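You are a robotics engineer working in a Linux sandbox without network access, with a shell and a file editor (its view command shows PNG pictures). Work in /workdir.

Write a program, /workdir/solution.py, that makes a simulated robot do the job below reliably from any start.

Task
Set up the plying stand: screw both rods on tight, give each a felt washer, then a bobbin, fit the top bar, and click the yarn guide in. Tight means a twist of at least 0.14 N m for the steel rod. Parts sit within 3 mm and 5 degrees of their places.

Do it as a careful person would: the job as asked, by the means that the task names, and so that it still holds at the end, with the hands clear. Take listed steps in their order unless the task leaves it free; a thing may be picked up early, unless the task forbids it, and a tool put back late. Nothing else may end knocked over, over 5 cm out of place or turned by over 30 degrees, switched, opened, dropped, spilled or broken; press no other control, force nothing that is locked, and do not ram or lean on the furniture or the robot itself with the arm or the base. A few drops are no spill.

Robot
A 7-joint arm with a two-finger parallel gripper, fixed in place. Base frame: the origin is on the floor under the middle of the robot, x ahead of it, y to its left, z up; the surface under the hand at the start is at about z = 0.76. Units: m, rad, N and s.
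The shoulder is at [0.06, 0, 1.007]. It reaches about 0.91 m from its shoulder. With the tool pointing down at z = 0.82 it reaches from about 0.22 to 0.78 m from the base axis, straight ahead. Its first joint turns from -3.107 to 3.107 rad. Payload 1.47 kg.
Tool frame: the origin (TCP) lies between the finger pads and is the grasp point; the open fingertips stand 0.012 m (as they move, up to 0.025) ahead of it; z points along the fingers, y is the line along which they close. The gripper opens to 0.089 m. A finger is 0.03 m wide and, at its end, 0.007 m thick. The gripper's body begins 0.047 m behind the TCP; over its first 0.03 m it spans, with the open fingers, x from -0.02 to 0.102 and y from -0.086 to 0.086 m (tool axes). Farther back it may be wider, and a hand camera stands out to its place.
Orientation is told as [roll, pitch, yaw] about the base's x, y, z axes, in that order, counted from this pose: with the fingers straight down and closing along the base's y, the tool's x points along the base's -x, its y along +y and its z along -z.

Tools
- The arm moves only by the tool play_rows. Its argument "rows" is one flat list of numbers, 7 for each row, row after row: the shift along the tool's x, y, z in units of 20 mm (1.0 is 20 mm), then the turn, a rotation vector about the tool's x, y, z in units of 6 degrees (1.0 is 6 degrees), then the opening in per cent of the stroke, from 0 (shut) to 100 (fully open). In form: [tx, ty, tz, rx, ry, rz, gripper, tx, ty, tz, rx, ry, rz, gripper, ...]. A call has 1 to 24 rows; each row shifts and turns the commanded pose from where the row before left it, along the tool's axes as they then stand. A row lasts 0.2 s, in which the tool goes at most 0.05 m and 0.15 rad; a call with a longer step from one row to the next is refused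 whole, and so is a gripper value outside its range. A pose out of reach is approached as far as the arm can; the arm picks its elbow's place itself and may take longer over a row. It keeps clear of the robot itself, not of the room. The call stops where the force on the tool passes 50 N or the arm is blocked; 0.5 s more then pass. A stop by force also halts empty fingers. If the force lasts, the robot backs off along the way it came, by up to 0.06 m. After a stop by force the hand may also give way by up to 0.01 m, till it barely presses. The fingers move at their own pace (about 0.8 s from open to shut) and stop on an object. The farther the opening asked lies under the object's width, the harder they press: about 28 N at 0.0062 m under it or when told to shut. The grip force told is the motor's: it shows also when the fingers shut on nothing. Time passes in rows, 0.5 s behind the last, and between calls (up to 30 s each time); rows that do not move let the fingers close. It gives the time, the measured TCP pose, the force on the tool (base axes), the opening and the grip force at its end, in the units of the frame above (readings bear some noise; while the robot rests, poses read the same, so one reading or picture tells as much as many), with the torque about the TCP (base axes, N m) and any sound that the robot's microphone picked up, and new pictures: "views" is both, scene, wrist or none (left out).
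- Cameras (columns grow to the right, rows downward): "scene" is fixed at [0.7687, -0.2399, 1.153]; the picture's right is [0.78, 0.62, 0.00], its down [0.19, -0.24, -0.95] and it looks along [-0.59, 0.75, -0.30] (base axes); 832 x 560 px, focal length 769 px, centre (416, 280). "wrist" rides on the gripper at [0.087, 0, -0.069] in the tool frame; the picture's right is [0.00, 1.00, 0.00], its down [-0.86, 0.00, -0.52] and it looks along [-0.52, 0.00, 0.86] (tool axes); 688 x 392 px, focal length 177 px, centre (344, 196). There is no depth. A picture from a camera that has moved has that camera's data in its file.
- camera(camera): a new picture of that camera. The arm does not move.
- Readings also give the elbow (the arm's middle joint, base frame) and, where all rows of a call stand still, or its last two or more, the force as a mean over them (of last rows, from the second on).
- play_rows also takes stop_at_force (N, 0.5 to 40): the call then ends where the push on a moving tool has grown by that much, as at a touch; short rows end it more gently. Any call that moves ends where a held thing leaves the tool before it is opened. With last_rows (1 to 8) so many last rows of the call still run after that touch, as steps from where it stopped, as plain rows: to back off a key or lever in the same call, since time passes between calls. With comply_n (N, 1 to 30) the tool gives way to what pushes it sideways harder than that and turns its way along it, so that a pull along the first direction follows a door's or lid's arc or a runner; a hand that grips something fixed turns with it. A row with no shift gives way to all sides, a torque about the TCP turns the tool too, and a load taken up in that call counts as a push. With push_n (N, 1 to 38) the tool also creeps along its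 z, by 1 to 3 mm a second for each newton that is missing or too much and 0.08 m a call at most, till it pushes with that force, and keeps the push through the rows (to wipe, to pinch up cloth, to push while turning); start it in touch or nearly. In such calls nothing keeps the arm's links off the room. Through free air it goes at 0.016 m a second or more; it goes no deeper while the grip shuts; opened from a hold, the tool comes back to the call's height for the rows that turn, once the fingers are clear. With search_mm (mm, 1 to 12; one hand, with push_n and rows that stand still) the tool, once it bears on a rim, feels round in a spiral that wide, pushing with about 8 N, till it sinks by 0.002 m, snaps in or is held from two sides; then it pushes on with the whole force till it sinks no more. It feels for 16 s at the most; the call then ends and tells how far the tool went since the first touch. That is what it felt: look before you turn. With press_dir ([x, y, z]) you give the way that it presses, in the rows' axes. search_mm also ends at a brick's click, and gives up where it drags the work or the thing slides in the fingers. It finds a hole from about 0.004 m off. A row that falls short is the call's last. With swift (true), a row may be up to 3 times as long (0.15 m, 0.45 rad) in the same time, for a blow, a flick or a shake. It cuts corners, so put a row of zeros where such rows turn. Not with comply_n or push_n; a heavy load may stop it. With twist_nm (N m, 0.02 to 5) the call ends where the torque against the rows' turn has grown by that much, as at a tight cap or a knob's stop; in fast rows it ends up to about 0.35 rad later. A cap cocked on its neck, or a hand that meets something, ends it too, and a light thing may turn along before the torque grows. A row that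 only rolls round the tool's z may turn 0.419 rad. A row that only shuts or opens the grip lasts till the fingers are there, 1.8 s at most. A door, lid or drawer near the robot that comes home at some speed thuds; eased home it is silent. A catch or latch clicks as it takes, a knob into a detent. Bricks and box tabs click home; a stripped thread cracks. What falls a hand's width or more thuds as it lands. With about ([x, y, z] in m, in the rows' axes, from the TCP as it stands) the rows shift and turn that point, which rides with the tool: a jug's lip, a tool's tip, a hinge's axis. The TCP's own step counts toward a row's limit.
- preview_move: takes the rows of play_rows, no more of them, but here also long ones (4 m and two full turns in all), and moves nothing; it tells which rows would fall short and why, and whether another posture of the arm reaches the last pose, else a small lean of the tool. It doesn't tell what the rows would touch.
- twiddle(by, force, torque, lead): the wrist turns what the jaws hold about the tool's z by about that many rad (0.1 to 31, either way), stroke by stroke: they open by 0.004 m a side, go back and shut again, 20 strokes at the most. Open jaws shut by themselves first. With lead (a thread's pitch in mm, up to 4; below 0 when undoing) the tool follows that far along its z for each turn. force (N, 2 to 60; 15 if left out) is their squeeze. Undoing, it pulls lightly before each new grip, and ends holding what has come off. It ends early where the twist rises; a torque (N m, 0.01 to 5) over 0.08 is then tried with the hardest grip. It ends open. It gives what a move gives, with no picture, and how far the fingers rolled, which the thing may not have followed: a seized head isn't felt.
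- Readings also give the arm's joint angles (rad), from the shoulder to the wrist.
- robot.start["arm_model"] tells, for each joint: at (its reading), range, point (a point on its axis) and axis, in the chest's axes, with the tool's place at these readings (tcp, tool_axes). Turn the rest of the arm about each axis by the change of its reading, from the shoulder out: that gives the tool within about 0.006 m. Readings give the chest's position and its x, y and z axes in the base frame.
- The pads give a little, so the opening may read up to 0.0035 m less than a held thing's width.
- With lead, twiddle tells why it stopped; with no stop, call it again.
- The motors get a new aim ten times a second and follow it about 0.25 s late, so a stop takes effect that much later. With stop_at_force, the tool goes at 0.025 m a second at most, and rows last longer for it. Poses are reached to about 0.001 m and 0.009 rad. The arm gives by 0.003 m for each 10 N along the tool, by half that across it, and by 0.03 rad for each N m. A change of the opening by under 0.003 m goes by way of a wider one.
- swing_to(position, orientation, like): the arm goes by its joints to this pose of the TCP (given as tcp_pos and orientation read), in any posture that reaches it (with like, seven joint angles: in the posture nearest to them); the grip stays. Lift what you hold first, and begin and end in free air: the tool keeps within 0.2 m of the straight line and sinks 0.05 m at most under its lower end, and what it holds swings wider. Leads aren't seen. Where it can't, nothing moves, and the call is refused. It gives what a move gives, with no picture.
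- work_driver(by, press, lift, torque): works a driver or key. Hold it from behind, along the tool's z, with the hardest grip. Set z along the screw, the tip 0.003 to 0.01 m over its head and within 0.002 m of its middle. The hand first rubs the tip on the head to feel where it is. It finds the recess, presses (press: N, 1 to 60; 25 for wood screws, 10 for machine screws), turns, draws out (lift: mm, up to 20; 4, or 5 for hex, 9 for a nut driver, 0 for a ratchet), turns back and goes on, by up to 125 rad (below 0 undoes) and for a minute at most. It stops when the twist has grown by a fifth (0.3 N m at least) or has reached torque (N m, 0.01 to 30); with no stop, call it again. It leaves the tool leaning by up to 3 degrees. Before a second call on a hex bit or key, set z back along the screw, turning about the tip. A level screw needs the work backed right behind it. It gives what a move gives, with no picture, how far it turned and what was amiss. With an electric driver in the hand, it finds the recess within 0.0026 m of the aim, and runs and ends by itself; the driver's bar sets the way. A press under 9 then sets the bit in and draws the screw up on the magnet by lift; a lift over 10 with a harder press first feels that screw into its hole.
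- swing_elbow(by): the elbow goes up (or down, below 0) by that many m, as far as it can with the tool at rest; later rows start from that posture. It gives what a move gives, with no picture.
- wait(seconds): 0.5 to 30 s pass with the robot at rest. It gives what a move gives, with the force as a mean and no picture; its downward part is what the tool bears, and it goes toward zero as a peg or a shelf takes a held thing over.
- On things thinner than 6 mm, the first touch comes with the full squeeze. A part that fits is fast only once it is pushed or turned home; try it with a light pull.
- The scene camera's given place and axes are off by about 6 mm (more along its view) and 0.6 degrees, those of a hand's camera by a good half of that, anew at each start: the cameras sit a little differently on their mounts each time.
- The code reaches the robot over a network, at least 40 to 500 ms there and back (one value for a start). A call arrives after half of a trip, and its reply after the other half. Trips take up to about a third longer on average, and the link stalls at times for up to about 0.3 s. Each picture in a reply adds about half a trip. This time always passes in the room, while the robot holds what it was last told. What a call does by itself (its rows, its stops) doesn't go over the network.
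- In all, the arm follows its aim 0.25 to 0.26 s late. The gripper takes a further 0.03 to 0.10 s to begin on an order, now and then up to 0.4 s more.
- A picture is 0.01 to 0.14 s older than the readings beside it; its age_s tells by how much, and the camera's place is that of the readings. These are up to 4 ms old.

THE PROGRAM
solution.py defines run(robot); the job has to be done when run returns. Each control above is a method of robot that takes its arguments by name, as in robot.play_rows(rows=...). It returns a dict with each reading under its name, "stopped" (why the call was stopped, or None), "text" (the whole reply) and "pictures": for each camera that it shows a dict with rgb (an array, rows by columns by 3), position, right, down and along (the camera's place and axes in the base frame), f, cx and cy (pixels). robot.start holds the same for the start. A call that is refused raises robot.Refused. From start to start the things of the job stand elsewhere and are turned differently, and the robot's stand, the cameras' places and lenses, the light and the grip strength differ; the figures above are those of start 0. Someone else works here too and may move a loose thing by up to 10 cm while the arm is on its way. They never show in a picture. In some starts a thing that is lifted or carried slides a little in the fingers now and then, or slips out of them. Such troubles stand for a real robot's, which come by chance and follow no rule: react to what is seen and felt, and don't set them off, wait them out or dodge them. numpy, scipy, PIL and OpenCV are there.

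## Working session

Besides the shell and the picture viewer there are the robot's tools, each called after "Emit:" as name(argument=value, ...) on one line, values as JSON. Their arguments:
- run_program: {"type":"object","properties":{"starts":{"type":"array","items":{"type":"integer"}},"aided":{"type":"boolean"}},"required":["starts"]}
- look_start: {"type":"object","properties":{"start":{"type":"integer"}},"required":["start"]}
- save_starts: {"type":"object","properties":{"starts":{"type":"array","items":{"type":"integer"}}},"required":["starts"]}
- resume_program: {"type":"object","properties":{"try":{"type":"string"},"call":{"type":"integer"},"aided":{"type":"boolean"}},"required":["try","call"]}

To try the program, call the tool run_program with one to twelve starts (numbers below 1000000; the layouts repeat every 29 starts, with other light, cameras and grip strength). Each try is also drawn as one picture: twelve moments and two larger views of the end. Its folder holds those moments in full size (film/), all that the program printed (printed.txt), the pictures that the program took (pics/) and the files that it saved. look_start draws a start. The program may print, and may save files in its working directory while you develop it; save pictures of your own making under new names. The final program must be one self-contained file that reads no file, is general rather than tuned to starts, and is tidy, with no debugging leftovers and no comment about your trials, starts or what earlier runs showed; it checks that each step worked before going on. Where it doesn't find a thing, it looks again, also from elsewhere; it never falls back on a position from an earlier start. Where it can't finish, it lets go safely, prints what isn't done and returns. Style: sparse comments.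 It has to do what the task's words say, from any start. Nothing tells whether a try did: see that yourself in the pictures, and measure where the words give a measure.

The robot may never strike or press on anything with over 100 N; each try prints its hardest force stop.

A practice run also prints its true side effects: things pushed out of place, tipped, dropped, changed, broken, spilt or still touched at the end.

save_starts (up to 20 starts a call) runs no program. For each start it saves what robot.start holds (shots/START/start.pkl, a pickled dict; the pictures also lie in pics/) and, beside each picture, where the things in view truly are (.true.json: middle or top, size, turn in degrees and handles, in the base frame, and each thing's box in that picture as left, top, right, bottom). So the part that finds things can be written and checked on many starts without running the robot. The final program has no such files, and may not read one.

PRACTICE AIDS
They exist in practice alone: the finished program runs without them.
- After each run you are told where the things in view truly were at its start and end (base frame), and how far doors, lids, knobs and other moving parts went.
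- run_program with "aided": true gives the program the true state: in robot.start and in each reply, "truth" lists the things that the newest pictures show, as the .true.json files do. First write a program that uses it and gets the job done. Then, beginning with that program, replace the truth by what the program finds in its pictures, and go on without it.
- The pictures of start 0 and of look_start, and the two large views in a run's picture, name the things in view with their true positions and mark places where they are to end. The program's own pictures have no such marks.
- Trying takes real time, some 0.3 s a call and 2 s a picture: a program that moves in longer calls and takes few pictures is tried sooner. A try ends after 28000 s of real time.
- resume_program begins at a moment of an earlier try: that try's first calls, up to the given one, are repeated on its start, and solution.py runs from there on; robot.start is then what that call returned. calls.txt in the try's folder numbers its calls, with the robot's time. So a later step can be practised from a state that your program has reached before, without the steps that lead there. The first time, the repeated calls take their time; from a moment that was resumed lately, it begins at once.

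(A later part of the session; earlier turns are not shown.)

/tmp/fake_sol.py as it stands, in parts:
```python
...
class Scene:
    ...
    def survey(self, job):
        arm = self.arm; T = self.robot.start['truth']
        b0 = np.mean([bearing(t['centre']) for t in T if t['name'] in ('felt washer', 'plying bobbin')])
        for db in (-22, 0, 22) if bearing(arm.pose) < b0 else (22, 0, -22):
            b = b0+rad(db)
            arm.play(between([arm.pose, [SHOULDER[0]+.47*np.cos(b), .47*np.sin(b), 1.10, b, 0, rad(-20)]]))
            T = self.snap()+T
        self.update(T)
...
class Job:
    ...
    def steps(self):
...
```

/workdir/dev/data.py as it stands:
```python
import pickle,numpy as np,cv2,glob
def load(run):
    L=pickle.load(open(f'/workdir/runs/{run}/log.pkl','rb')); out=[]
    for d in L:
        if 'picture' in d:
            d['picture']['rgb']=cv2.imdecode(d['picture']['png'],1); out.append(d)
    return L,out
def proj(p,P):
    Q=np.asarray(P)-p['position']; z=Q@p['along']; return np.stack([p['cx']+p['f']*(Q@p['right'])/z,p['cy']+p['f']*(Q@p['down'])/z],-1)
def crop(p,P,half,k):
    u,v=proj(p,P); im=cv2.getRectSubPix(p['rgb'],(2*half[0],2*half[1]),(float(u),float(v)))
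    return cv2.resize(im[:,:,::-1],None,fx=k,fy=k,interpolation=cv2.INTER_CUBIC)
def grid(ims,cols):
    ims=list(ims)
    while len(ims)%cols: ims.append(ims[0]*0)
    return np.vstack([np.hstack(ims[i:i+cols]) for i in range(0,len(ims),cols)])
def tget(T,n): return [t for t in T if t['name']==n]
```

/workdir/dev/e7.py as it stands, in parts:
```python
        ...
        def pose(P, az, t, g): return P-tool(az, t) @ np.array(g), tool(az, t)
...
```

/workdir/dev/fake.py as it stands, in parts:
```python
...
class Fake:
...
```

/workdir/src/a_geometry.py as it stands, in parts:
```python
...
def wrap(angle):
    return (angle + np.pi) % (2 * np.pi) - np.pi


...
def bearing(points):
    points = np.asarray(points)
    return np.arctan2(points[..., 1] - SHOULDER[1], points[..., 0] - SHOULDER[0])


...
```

View /workdir/runs/012_start1/film.png

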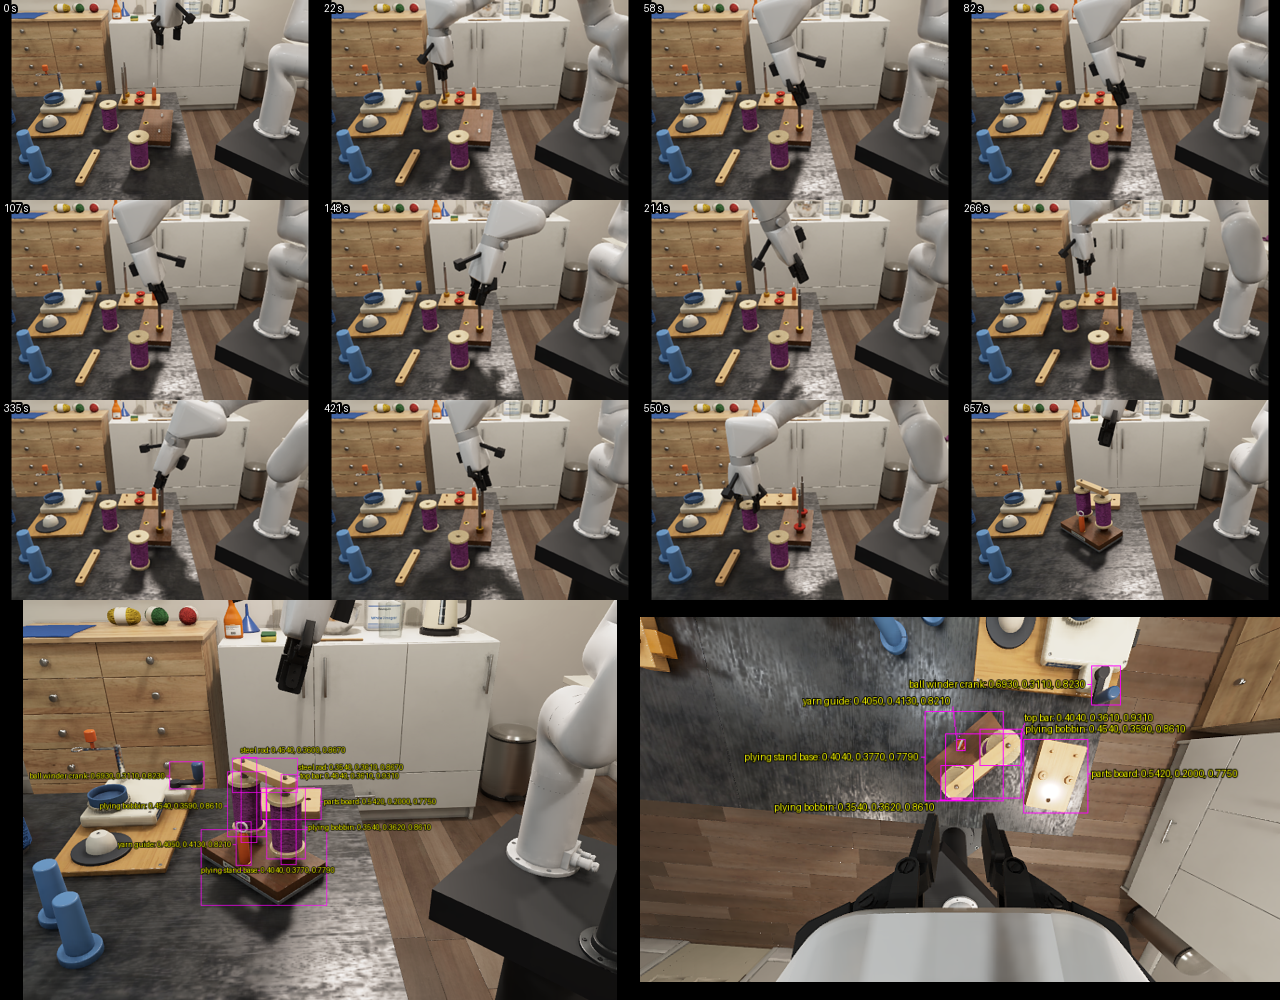

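```bash
cd /workdir && sed -n 1,34p runs/012_start1/trace.txt | cut -c1-200; sed -n 95,135p runs/012_start1/trace.txt | cut -c1-200;  python3 - <<'E'
import pickle
for n in range(29):
    s=pickle.load(open(f'/workdir/shots/{n}/start.pkl','rb')); print(n,s['tcp_pos'],s['joint angles'],s['elbow'], s['chest position'])
E
```

```text
0  t0 [0.443, 0.1336, 1.036] [0.0, 0.0, 0.0] F [-0.7, -0.1, 0.5] -0.03 gap 0.0889 q -1.014 2.075 -2.382
1 survey t6 [0.5104, 0.1349, 1.1] [-0.002, 0.346, -2.854] F [-0.7, -0.6, -0.1] -0.01 gap 0.0889 q -0.567 2.073 0.204
2 survey>snap camera
3 survey t7 [0.4254, 0.2937, 1.0987] [0.007, 0.347, -2.461] F [-1.0, 0.9, 0.4] 0.02 gap 0.0889 q -0.407 2.087 0.141
4 survey>snap camera
5 survey t9 [0.2899, 0.4096, 1.1028] [0.0, 0.356, -2.089] F [0.0, -0.7, 0.0] -0.01 gap 0.0889 q -0.257 2.084 0.093
6 survey>snap camera
7 fit_rod>pick>grip t11 [0.2902, 0.4093, 1.1023] [-0.002, 0.354, -2.082] F [0.4, -0.3, 0.6] -0.02 gap 0.0304 q -0.26 2.084 0.082
8 fit_rod>pick>travel t15 [0.5703, 0.2608, 0.9828] [-0.001, 0.0, -1.449] F [-0.6, -0.1, -0.4] 0.02 gap 0.0304 q -0.627 1.545 -1.377
9 pick>travel>settle t16 [0.5689, 0.2619, 0.984] [-0.001, 0.0, -1.449] F [0.2, 0.4, 0.2] 0.02 gap 0.0304 q -0.625 1.546 -1.372
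10 pick>look>snap camera
11 fit_rod>pick>settle t17 [0.569, 0.2617, 0.9838] [-0.001, 0.0, -1.45] F [-0.5, -0.7, -0.2] -0.02 gap 0.0304 q -0.625 1.546 -1.372
12 pick>descend>shift t21 [0.5695, 0.2616, 0.9056] [-0.001, 0.0, -1.449] F [1.3, -0.1, -0.7] 0.01 gap 0.0304 q -0.578 1.691 -1.4
13 pick>look>snap camera
14 fit_rod>pick>grip t22 [0.5691, 0.2613, 0.9056] [-0.002, 0.0, -1.445] F [-0.3, -0.7, -0.5] -0.01 gap 0.01 q -0.576 1.693 -1.405
15 fit_rod>pick>shift t24 [0.5689, 0.261, 0.935] [-0.002, 0.0, -1.445] F [-0.4, 0.3, -1.1] 0.0 gap 0.01 q -0.579 1.648 -1.386
16 start_thread>present>travel t29 [0.3101, 0.3376, 0.9446] [0.002, -0.002, 0.235] F [-0.1, -0.2, -1.0] 0.0 gap 0.01 q -0.298 2.262 -2.403
17 present>travel>settle t30 [0.3101, 0.3357, 0.9432] [0.0, -0.002, 0.233] F [-0.8, 0.4, -1.3] 0.01 gap 0.01 q -0.3 2.269 -2.403
18 present>look>snap camera
   ##    held rod offset in tool [ 1.  -0.4 -0.4] tilt 0
19 start_thread>present>settle t31 [0.3101, 0.3362, 0.9315] [0.0, -0.002, 0.233] F [-1.0, 0.0, -1.9] 0.01 gap 0.01 q -0.3 2.286 -2.407
20 start_thread>descend>shift t32 [0.3105, 0.3363, 0.9243] [0.0, -0.002, 0.233] F [0.7, 1.1, -1.0] 0.0 gap 0.01 q -0.297 2.299 -2.409 stopped in row 3: the force on the tool changed by as much as was 
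21 start_thread>descend>shift t34 [0.3105, 0.3363, 0.9243] [0.0, -0.003, 0.233] F [-0.6, 0.4, -1.1] 0.02 gap 0.01 q -0.295 2.299 -2.409 stopped in row 2: the force on the tool changed by as much as wa
22 fit_rod>start_thread>sweep t38 [0.3092, 0.3372, 0.9235] [0.0, -0.003, 1.625] F [-2.0, 2.1, 1.3] -0.01 gap 0.01 q 0.098 2.302 2.435
23 fit_rod>start_thread>shift t40 [0.3083, 0.3366, 0.9234] [0.003, -0.002, 1.625] F [-2.3, -0.8, -2.1] -0.04 gap 0.01 q 0.098 2.302 2.436 stopped in row 5: the force on the tool changed by as much as 
24 fit_rod>release>grip t41 [0.3098, 0.3363, 0.9235] [0.003, -0.002, 1.625] F [0.1, -0.4, 0.0] 0.0 gap 0.0303 q 0.096 2.3 2.435
25 fit_rod>run_down>travel t47 [0.3068, 0.3352, 0.9984] [0.005, 0.174, -2.075] F [-0.3, 0.1, 0.3] -0.02 gap 0.0303 q -0.148 2.33 -0.101
26 fit_rod>run_down>travel t52 [0.3048, 0.334, 0.9957] [-0.002, 0.349, 0.497] F [0.2, 0.8, 0.9] -0.03 gap 0.0303 q -0.513 1.852 -2.824
27 run_down>travel>settle t53 [0.3048, 0.334, 0.9957] [0.0, 0.349, 0.496] F [0.3, 0.2, -0.2] -0.04 gap 0.0303 q -0.513 1.854 -2.822
28 run_down>look>snap camera
29 fit_rod>run_down>settle t54 [0.3041, 0.3332, 0.996] [0.0, 0.349, 0.496] F [0.4, 0.0, 0.3] 0.01 gap 0.0303 q -0.513 1.857 -2.82
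30 run_down>descend>shift t58 [0.3039, 0.3332, 0.9255] [-0.001, 0.351, 0.495] F [-0.4, -0.3, -1.4] 0.0 gap 0.0303 q -0.489 1.997 -2.862
31 fit_rod>run_down>settle t59 [0.3041, 0.3333, 0.9259] [0.0, 0.349, 0.495] F [-0.9, 0.4, 1.0] 0.02 gap 0.0303 q -0.489 1.997 -2.861
32 fit_rod>run_down>grip t60 [0.3042, 0.3332, 0.9258] [-0.002, 0.349, 0.495] F [-0.1, 0.0, 1.0] -0.01 gap 0.0099 q -0.489 1.997 -2.861
93 fit_rod>tighten>rest t234 [0.3146, 0.3353, 0.8196] [0.0, -0.681, 3.117] F [0.1, -0.5, -0.5] 0.12 gap 0.0246 q -0.117 1.939 0.454
94 fit_rod>tighten>rest t235 [0.3146, 0.3353, 0.8196] [0.0, -0.681, 3.117] F [-0.4, 0.5, -0.1] 0.12 gap 0.0246 q -0.117 1.939 0.454
95 fit_rod>tighten>rest t236 [0.3146, 0.3353, 0.8196] [0.0, -0.681, 3.117] F [-0.2, -0.4, 0.1] 0.11 gap 0.0246 q -0.117 1.939 0.454
96 fit_rod>tighten>sweep t237 [0.3145, 0.3347, 0.8197] [0.0, -0.681, 3.037] F [-0.8, 0.4, 0.5] 0.21 gap 0.0246 q -0.122 1.979 0.487
97 fit_rod>tighten>rest t238 [0.3146, 0.3347, 0.8197] [0.0, -0.681, 3.035] F [-1.9, 2.6, -0.2] 0.18 gap 0.0246 q -0.122 1.979 0.487
98 fit_rod>tighten>rest t239 [0.3146, 0.3347, 0.8197] [0.0, -0.681, 3.035] F [-1.1, 2.5, -0.9] 0.19 gap 0.0246 q -0.122 1.981 0.487
99 fit_rod>tighten>rest t240 [0.3146, 0.3347, 0.8197] [0.0, -0.681, 3.034] F [-1.6, 1.7, 0.3] 0.18 gap 0.0246 q -0.122 1.981 0.487
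100 fit_rod>tighten>rest t241 [0.3146, 0.3347, 0.8197] [-0.002, -0.681, 3.034] F [-1.0, 2.1, 0.0] 0.16 gap 0.0246 q -0.122 1.981 0.487
101 fit_rod>tighten>sweep t242 [0.3144, 0.334, 0.8194] [-0.002, -0.681, 2.951] F [0.6, 1.5, 0.6] 0.26 gap 0.0246 q -0.129 2.025 0.52
102 fit_rod>tighten>rest t243 [0.3144, 0.334, 0.8194] [-0.002, -0.681, 2.95] F [0.4, 1.1, 0.1] 0.18 gap 0.0246 q -0.129 2.025 0.52
103 fit_rod>tighten>rest t244 [0.3144, 0.334, 0.8194] [-0.002, -0.681, 2.95] F [0.5, -0.8, 0.1] 0.18 gap 0.0246 q -0.129 2.025 0.522
104 fit_rod>tighten>rest t245 [0.3144, 0.334, 0.8194] [-0.002, -0.681, 2.95] F [0.9, 0.8, -0.6] 0.14 gap 0.0246 q -0.129 2.025 0.522
105 fit_rod>tighten>rest t247 [0.3144, 0.334, 0.8194] [-0.002, -0.681, 2.948] F [0.5, 1.3, 0.3] 0.12 gap 0.0246 q -0.129 2.025 0.522
106 fit_rod>tighten>sweep t248 [0.3142, 0.3335, 0.8193] [-0.005, -0.683, 2.867] F [-0.1, 2.7, -0.4] 0.27 gap 0.0246 q -0.134 2.072 0.552
107 fit_rod>tighten>rest t249 [0.3142, 0.3333, 0.8195] [-0.006, -0.683, 2.864] F [-0.6, 2.5, 1.0] 0.22 gap 0.0246 q -0.134 2.072 0.553
108 fit_rod>tighten>rest t250 [0.3142, 0.3333, 0.8196] [-0.006, -0.683, 2.864] F [-0.8, 1.4, 0.2] 0.2 gap 0.0246 q -0.134 2.072 0.553
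109 fit_rod>tighten>rest t251 [0.3142, 0.3333, 0.8196] [-0.006, -0.683, 2.864] F [0.2, 3.0, -0.3] 0.22 gap 0.0246 q -0.134 2.072 0.553
110 fit_rod>tighten>rest t252 [0.3142, 0.3333, 0.8196] [-0.006, -0.683, 2.864] F [-1.9, 2.9, 0.7] 0.18 gap 0.0246 q -0.134 2.072 0.553
111 fit_rod>tighten>grip t253 [0.3149, 0.3325, 0.8195] [-0.006, -0.683, 2.855] F [-1.1, -0.4, -0.3] 0.02 gap 0.0399 q -0.136 2.077 0.555
112 fit_rod>pick>grip t255 [0.3149, 0.3325, 0.8195] [-0.006, -0.683, 2.855] F [0.1, -0.4, 0.4] 0.0 gap 0.0299 q -0.136 2.077 0.555
113 fit_rod>pick>travel t260 [0.6087, 0.2189, 0.9847] [0.0, -0.007, -1.627] F [-0.2, 0.2, 0.2] 0.04 gap 0.0299 q -0.016 1.449 -1.134
114 pick>travel>settle t261 [0.6066, 0.2171, 0.9844] [0.0, 0.005, -1.627] F [-0.6, 0.3, 0.0] -0.01 gap 0.0299 q -0.014 1.47 -1.145
115 pick>look>snap camera
116 fit_rod>pick>settle t262 [0.6069, 0.2168, 0.9842] [0.0, 0.004, -1.627] F [-0.1, 0.7, -0.2] 0.0 gap 0.0299 q -0.014 1.47 -1.145
117 pick>descend>shift t266 [0.607, 0.2168, 0.9056] [-0.002, 0.004, -1.627] F [0.3, -0.5, 0.6] -0.03 gap 0.0299 q -0.005 1.621 -1.143
118 pick>look>snap camera
119 fit_rod>pick>grip t268 [0.607, 0.2169, 0.9059] [0.0, 0.005, -1.627] F [-0.3, -0.1, 0.8] -0.03 gap 0.0102 q -0.005 1.623 -1.143
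120 fit_rod>pick>shift t269 [0.6067, 0.2167, 0.9363] [0.0, 0.005, -1.627] F [0.4, -0.3, -1.2] 0.0 gap 0.0102 q -0.002 1.573 -1.143
121 start_thread>present>travel t274 [0.3668, 0.2566, 0.9439] [-0.003, 0.007, -0.012] F [-0.3, -0.1, -1.2] 0.02 gap 0.0095 q 0.194 2.323 -2.471
122 present>travel>settle t275 [0.3683, 0.2555, 0.9436] [-0.005, 0.007, -0.012] F [0.6, 0.1, -0.5] -0.03 gap 0.0095 q 0.192 2.32 -2.475
123 present>look>snap camera
   ##    held rod offset in tool [ 0.5 -0.2  3.7] tilt 0
124 start_thread>present>settle t276 [0.3681, 0.2556, 0.9352] [-0.006, 0.007, -0.004] F [0.9, 0.0, -1.8] 0.03 gap 0.0095 q 0.192 2.335 -2.482
125 start_thread>descend>shift t278 [0.3684, 0.2553, 0.9283] [-0.004, 0.005, -0.004] F [-0.8, -0.5, -1.0] -0.01 gap 0.0095 q 0.192 2.349 -2.482 stopped in row 3: the force on the tool changed by as mu
126 start_thread>descend>shift t279 [0.3684, 0.2553, 0.9283] [-0.004, 0.005, -0.004] F [0.4, -0.5, 0.5] 0.01 gap 0.0095 q 0.192 2.349 -2.482 stopped in row 2: the force on the tool changed by as much 
127 fit_rod>start_thread>sweep t283 [0.3684, 0.2551, 0.9273] [0.004, -0.002, 1.384] F [1.5, 0.0, -0.1] -0.01 gap 0.0095 q 0.635 2.354 2.313
128 fit_rod>start_thread>shift t285 [0.3685, 0.255, 0.9273] [0.004, -0.002, 1.389] F [0.4, -1.0, -0.2] -0.01 gap 0.0095 q 0.635 2.354 2.307 stopped in row 5: the force on the tool changed by as much a
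129 fit_rod>release>grip t286 [0.3685, 0.255, 0.9274] [0.004, -0.002, 1.389] F [0.4, 0.2, 0.0] -0.04 gap 0.03 q 0.635 2.354 2.307
130 fit_rod>run_down>travel t292 [0.3658, 0.255, 0.9986] [0.005, 0.175, -2.316] F [0.0, 0.3, -1.1] -0.02 gap 0.03 q 0.202 2.382 -0.234
131 fit_rod>run_down>travel t297 [0.3637, 0.2538, 0.9966] [-0.005, 0.349, 0.256] F [0.1, -0.7, -0.3] 0.0 gap 0.03 q -0.141 1.923 -2.8
132 run_down>travel>settle t298 [0.3637, 0.2534, 0.9955] [-0.005, 0.349, 0.254] F [0.9, -0.4, -0.4] 0.03 gap 0.03 q -0.141 1.925 -2.798
0 [0.1748, 0.3803, 1.0253] [1.292, -0.274, -0.012, 2.155, -0.003, 1.26, -1.862] [0.0528, -0.0279, 1.3023] [-0.0, -0.0, 1.0071]
1 [0.443, 0.1336, 1.036] [1.613, -0.571, -1.014, 2.075, -0.483, 1.414, -2.382] [0.1079, -0.1336, 1.2697] [-0.0, 0.0002, 1.007]
2 [0.175, 0.4534, 1.0299] [1.319, -0.038, 0.002, 1.902, 0.0, 1.278, -1.82] [0.0666, 0.0394, 1.3029] [-0.0001, -0.0001, 1.007]
3 [0.286, 0.2773, 1.026] [0.874, -0.41, 0.01, 2.271, 0.003, 1.279, -2.258] [0.014, -0.0538, 1.297] [0.0001, 0.0, 1.0071]
4 [0.2592, 0.4133, 1.0536] [1.07, -0.07, 0.049, 1.871, 0.003, 1.34, -2.025] [0.0732, 0.0303, 1.3031] [-0.0001, -0.0001, 1.0071]
5 [0.039, 0.4353, 1.0452] [1.611, -0.148, 0.007, 1.977, 0.002, 1.312, -1.524] [0.0568, 0.0112, 1.3056] [0.0001, -0.0, 1.0069]
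6 [0.1871, 0.3932, 1.0812] [1.239, -0.222, 0.016, 1.948, 0.003, 1.415, -1.887] [0.0567, -0.0102, 1.3057] [-0.0001, 0.0001, 1.007]
7 [0.454, 0.2812, 1.023] [0.562, 0.019, 0.059, 1.857, -0.002, 1.265, -2.522] [0.1077, 0.0344, 1.3002] [0.0001, -0.0, 1.0069]
8 [0.0448, 0.5053, 1.031] [1.595, 0.091, 0.005, 1.749, 0.0, 1.302, -1.541] [0.0613, 0.0787, 1.2943] [0.0, 0.0, 1.007]
9 [0.3558, 0.3387, 1.0244] [0.831, -0.098, 0.021, 1.983, 0.002, 1.257, -2.292] [0.0757, 0.0197, 1.3039] [-0.0001, 0.0, 1.007]
10 [0.4523, 0.119, 1.0261] [1.625, -0.595, -1.061, 2.082, -0.518, 1.401, -2.4] [0.1141, -0.1396, 1.2647] [-0.0, 0.0002, 1.0071]
11 [0.4589, 0.06, 1.0372] [0.885, -0.328, -0.637, 2.101, -0.199, 1.312, -2.817] [0.051, -0.0604, 1.2975] [0.0001, -0.0, 1.0071]
12 [0.2755, 0.4268, 1.0989] [1.091, 0.005, 0.012, 1.656, 0.0, 1.48, -2.039] [0.083, 0.0478, 1.301] [0.0001, 0.0001, 1.0068]
13 [0.1673, 0.3348, 1.1038] [1.278, -0.419, -0.014, 2.056, -0.005, 1.504, -1.876] [0.0397, -0.0692, 1.2954] [-0.0001, -0.0001, 1.0069]
14 [0.3716, -0.0369, 1.0994] [1.23, -0.974, -0.742, 2.108, -0.611, 1.808, -2.552] [0.0175, -0.2192, 1.2054] [-0.0001, -0.0001, 1.0071]
15 [0.4578, 0.0667, 1.0235] [0.911, -0.326, -0.653, 2.136, -0.204, 1.274, -2.798] [0.0505, -0.0596, 1.2975] [-0.0001, -0.0001, 1.0071]
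16 [0.3778, 0.0012, 1.0798] [1.316, -0.967, -0.764, 2.164, -0.618, 1.747, -2.447] [0.0388, -0.2203, 1.2041] [0.0001, -0.0, 1.0071]
17 [0.3865, 0.0215, 1.1086] [1.361, -0.873, -0.754, 2.056, -0.564, 1.766, -2.445] [0.0547, -0.2043, 1.2232] [-0.0002, -0.0, 1.007]
18 [0.3523, 0.1093, 1.0596] [1.087, -0.688, -0.518, 2.281, -0.321, 1.485, -2.44] [0.0129, -0.145, 1.2614] [-0.0, -0.0002, 1.007]
19 [0.1534, 0.4346, 1.0444] [1.337, -0.119, 0.019, 1.95, 0.002, 1.311, -1.784] [0.0634, 0.0156, 1.3023] [-0.0001, -0.0001, 1.0071]
20 [0.4168, 0.1338, 1.0165] [1.216, -0.456, -0.723, 2.217, -0.309, 1.29, -2.506] [0.0602, -0.101, 1.2876] [0.0001, -0.0, 1.007]
21 [0.4096, 0.0965, 1.0638] [1.513, -0.75, -0.866, 2.115, -0.546, 1.569, -2.339] [0.0865, -0.1784, 1.2454] [0.0001, -0.0001, 1.007]
22 [0.3914, 0.0182, 1.0686] [1.286, -0.866, -0.789, 2.175, -0.572, 1.646, -2.482] [0.0398, -0.1999, 1.2257] [-0.0001, 0.0001, 1.0069]
23 [0.1782, 0.38, 1.0746] [1.278, -0.274, -0.007, 2.016, -0.002, 1.4, -1.871] [0.0509, -0.0283, 1.3055] [0.0, 0.0, 1.007]
24 [0.3861, 0.1642, 1.0352] [1.121, -0.461, -0.538, 2.218, -0.237, 1.333, -2.454] [0.0465, -0.0933, 1.2882] [-0.0, -0.0, 1.0069]
25 [0.4144, 0.0321, 1.0436] [1.381, -0.84, -0.89, 2.183, -0.616, 1.571, -2.45] [0.0633, -0.1998, 1.2275] [0.0, -0.0001, 1.0072]
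26 [0.4151, 0.2049, 1.019] [1.103, -0.265, -0.52, 2.129, -0.138, 1.248, -2.499] [0.068, -0.0411, 1.3018] [0.0, 0.0001, 1.0068]
27 [0.385, 0.0727, 1.1203] [1.382, -0.747, -0.719, 2.016, -0.469, 1.717, -2.405] [0.0616, -0.1746, 1.2494] [0.0001, 0.0, 1.0069]
28 [0.0165, 0.3612, 1.0154] [1.669, -0.386, 0.017, 2.283, 0.007, 1.246, -1.459] [0.0661, -0.0599, 1.2984] [0.0, -0.0001, 1.0069]
```

```bash
cd /workdir && cat > /tmp/dbg.py <<'E'
import sys; sys.path[:0]=['/workdir/dev']
import fake, numpy as np, traceback
m=fake.m
tr=m.Job.travel
def travel(self,goal):
    try: tr(self,goal)
    except m.Trouble as e:
        print('  FAIL',[f.name for f in traceback.extract_stack()][-4:-1],self.arm.pose.round(3),goal.round(3),'r',np.linalg.norm(goal[:2]-m.SHOULDER).round(3),'rel',m.wrap(self.arm.pose[3]-m.bearing(self.arm.pose)).round(2),m.wrap(goal[3]-m.bearing(goal)).round(2)); raise
m.Job.travel=travel
for n in map(int,sys.argv[1:]):
    f=fake.Fake(n); job=m.Job(f); job.scene.survey(job); print(n)
    for name,step,a in job.steps()[:2]:
        try: step(*a)
        except m.Trouble: pass
E
python3 /tmp/dbg.py 3 9 11 22 26 28 | grep -v held
```

```text
3
  FAIL ['<module>', 'fit_rod', 'run_down'] [ 0.507  0.573  0.929 -0.22   0.    -0.349] [ 0.5    0.577  0.996  2.224  0.    -0.524] r 0.725 rel -1.13 1.3
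9
  FAIL ['<module>', 'fit_rod', 'run_down'] [ 0.426  0.496  0.925 -1.508  0.     0.   ] [ 0.421  0.494  0.996  3.553  0.    -0.349] r 0.612 rel -2.44 2.61
11
  FAIL ['<module>', 'fit_rod', 'run_down'] [ 0.6    0.445  0.929 -0.787 -0.    -0.349] [ 0.594  0.453  0.996  2.18   0.    -0.349] r 0.7 rel -1.48 1.48
  FAIL ['<module>', 'fit_rod', 'pick'] [ 0.6    0.445  0.929 -0.787 -0.    -0.349] [ 0.768  0.308  0.988  0.758  0.    -0.489] r 0.772 rel -1.48 0.35
   short -0.00528958037834526 ['<module>', 'survey', 'play']
22
  FAIL ['<module>', 'fit_rod', 'run_down'] [ 0.456  0.458  0.925 -1.585  0.     0.   ] [ 0.452  0.456  0.996  3.563  0.    -0.349] r 0.601 rel -2.44 2.7
26
  FAIL ['<module>', 'fit_rod', 'run_down'] [ 0.518  0.512  0.925 -1.602  0.     0.   ] [0.518 0.512 0.992 3.285 0.    0.   ] r 0.687 rel -2.44 2.44
  FAIL ['<module>', 'fit_rod', 'run_down'] [ 0.585  0.438  0.925 -1.748  0.     0.   ] [0.585 0.438 0.992 3.139 0.    0.   ] r 0.683 rel -2.44 2.44
28
  FAIL ['<module>', 'fit_rod', 'run_down'] [ 0.467  0.448  0.925 -1.611  0.     0.   ] [ 0.463  0.446  0.996  3.538  0.    -0.349] r 0.601 rel -2.44 2.7
```

```bash
cd /workdir && cat > /tmp/g.py <<'E'
import sys; sys.path[:0]=['/workdir/dev']
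from data import *
ims=[]
for r in ('012_start1','012_start5','012_start20'):
    L,P=load(r)
    for d in [d for d in P if 'fit_guide' in d['stack']]:
        t=tget(d['truth'],'yarn guide')
        if not t: continue
        t=t[0]; print(r,d['n'],t['centre'],t['yaw'],t.get('size'),np.degrees(d['pose'][3:]).round(0),d['gap'])
        ims.append(crop(d['picture'],np.array(t['centre'])+[0,0,.01],(50,60),4))
cv2.imwrite('/workdir/v/g.png',grid(ims,3))
E
python3 /tmp/g.py
```

```text
012_start1 298 [0.496, 0.162, 0.81] -50.0 [0.021, 0.018, 0.092] [20.  0. 20.] 0.0342
012_start1 301 [0.496, 0.162, 0.81] -50.0 [0.021, 0.018, 0.092] [20.  0. 20.] 0.0342
012_start1 307 [0.405, 0.413, 0.853] 25.0 [0.021, 0.018, 0.092] [95. -0. 20.] 0.0181
012_start5 282 [0.451, 0.209, 0.81] -47.0 [0.021, 0.018, 0.092] [28.  0. 20.] 0.0338
012_start5 285 [0.451, 0.209, 0.81] -47.0 [0.021, 0.018, 0.092] [28.  0. 20.] 0.0338
012_start5 291 [0.407, 0.401, 0.853] -75.0 [0.021, 0.018, 0.092] [-1. -0. 20.] 0.0185
012_start20 339 [0.526, 0.161, 0.81] -40.0 [0.021, 0.018, 0.092] [19.  0. 20.] 0.0343
012_start20 342 [0.526, 0.161, 0.81] -40.0 [0.021, 0.018, 0.092] [19.  0. 20.] 0.0343
012_start20 348 [0.411, 0.423, 0.853] 131.0 [0.021, 0.018, 0.092] [-170.   -0.   20.] 0.0179
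```

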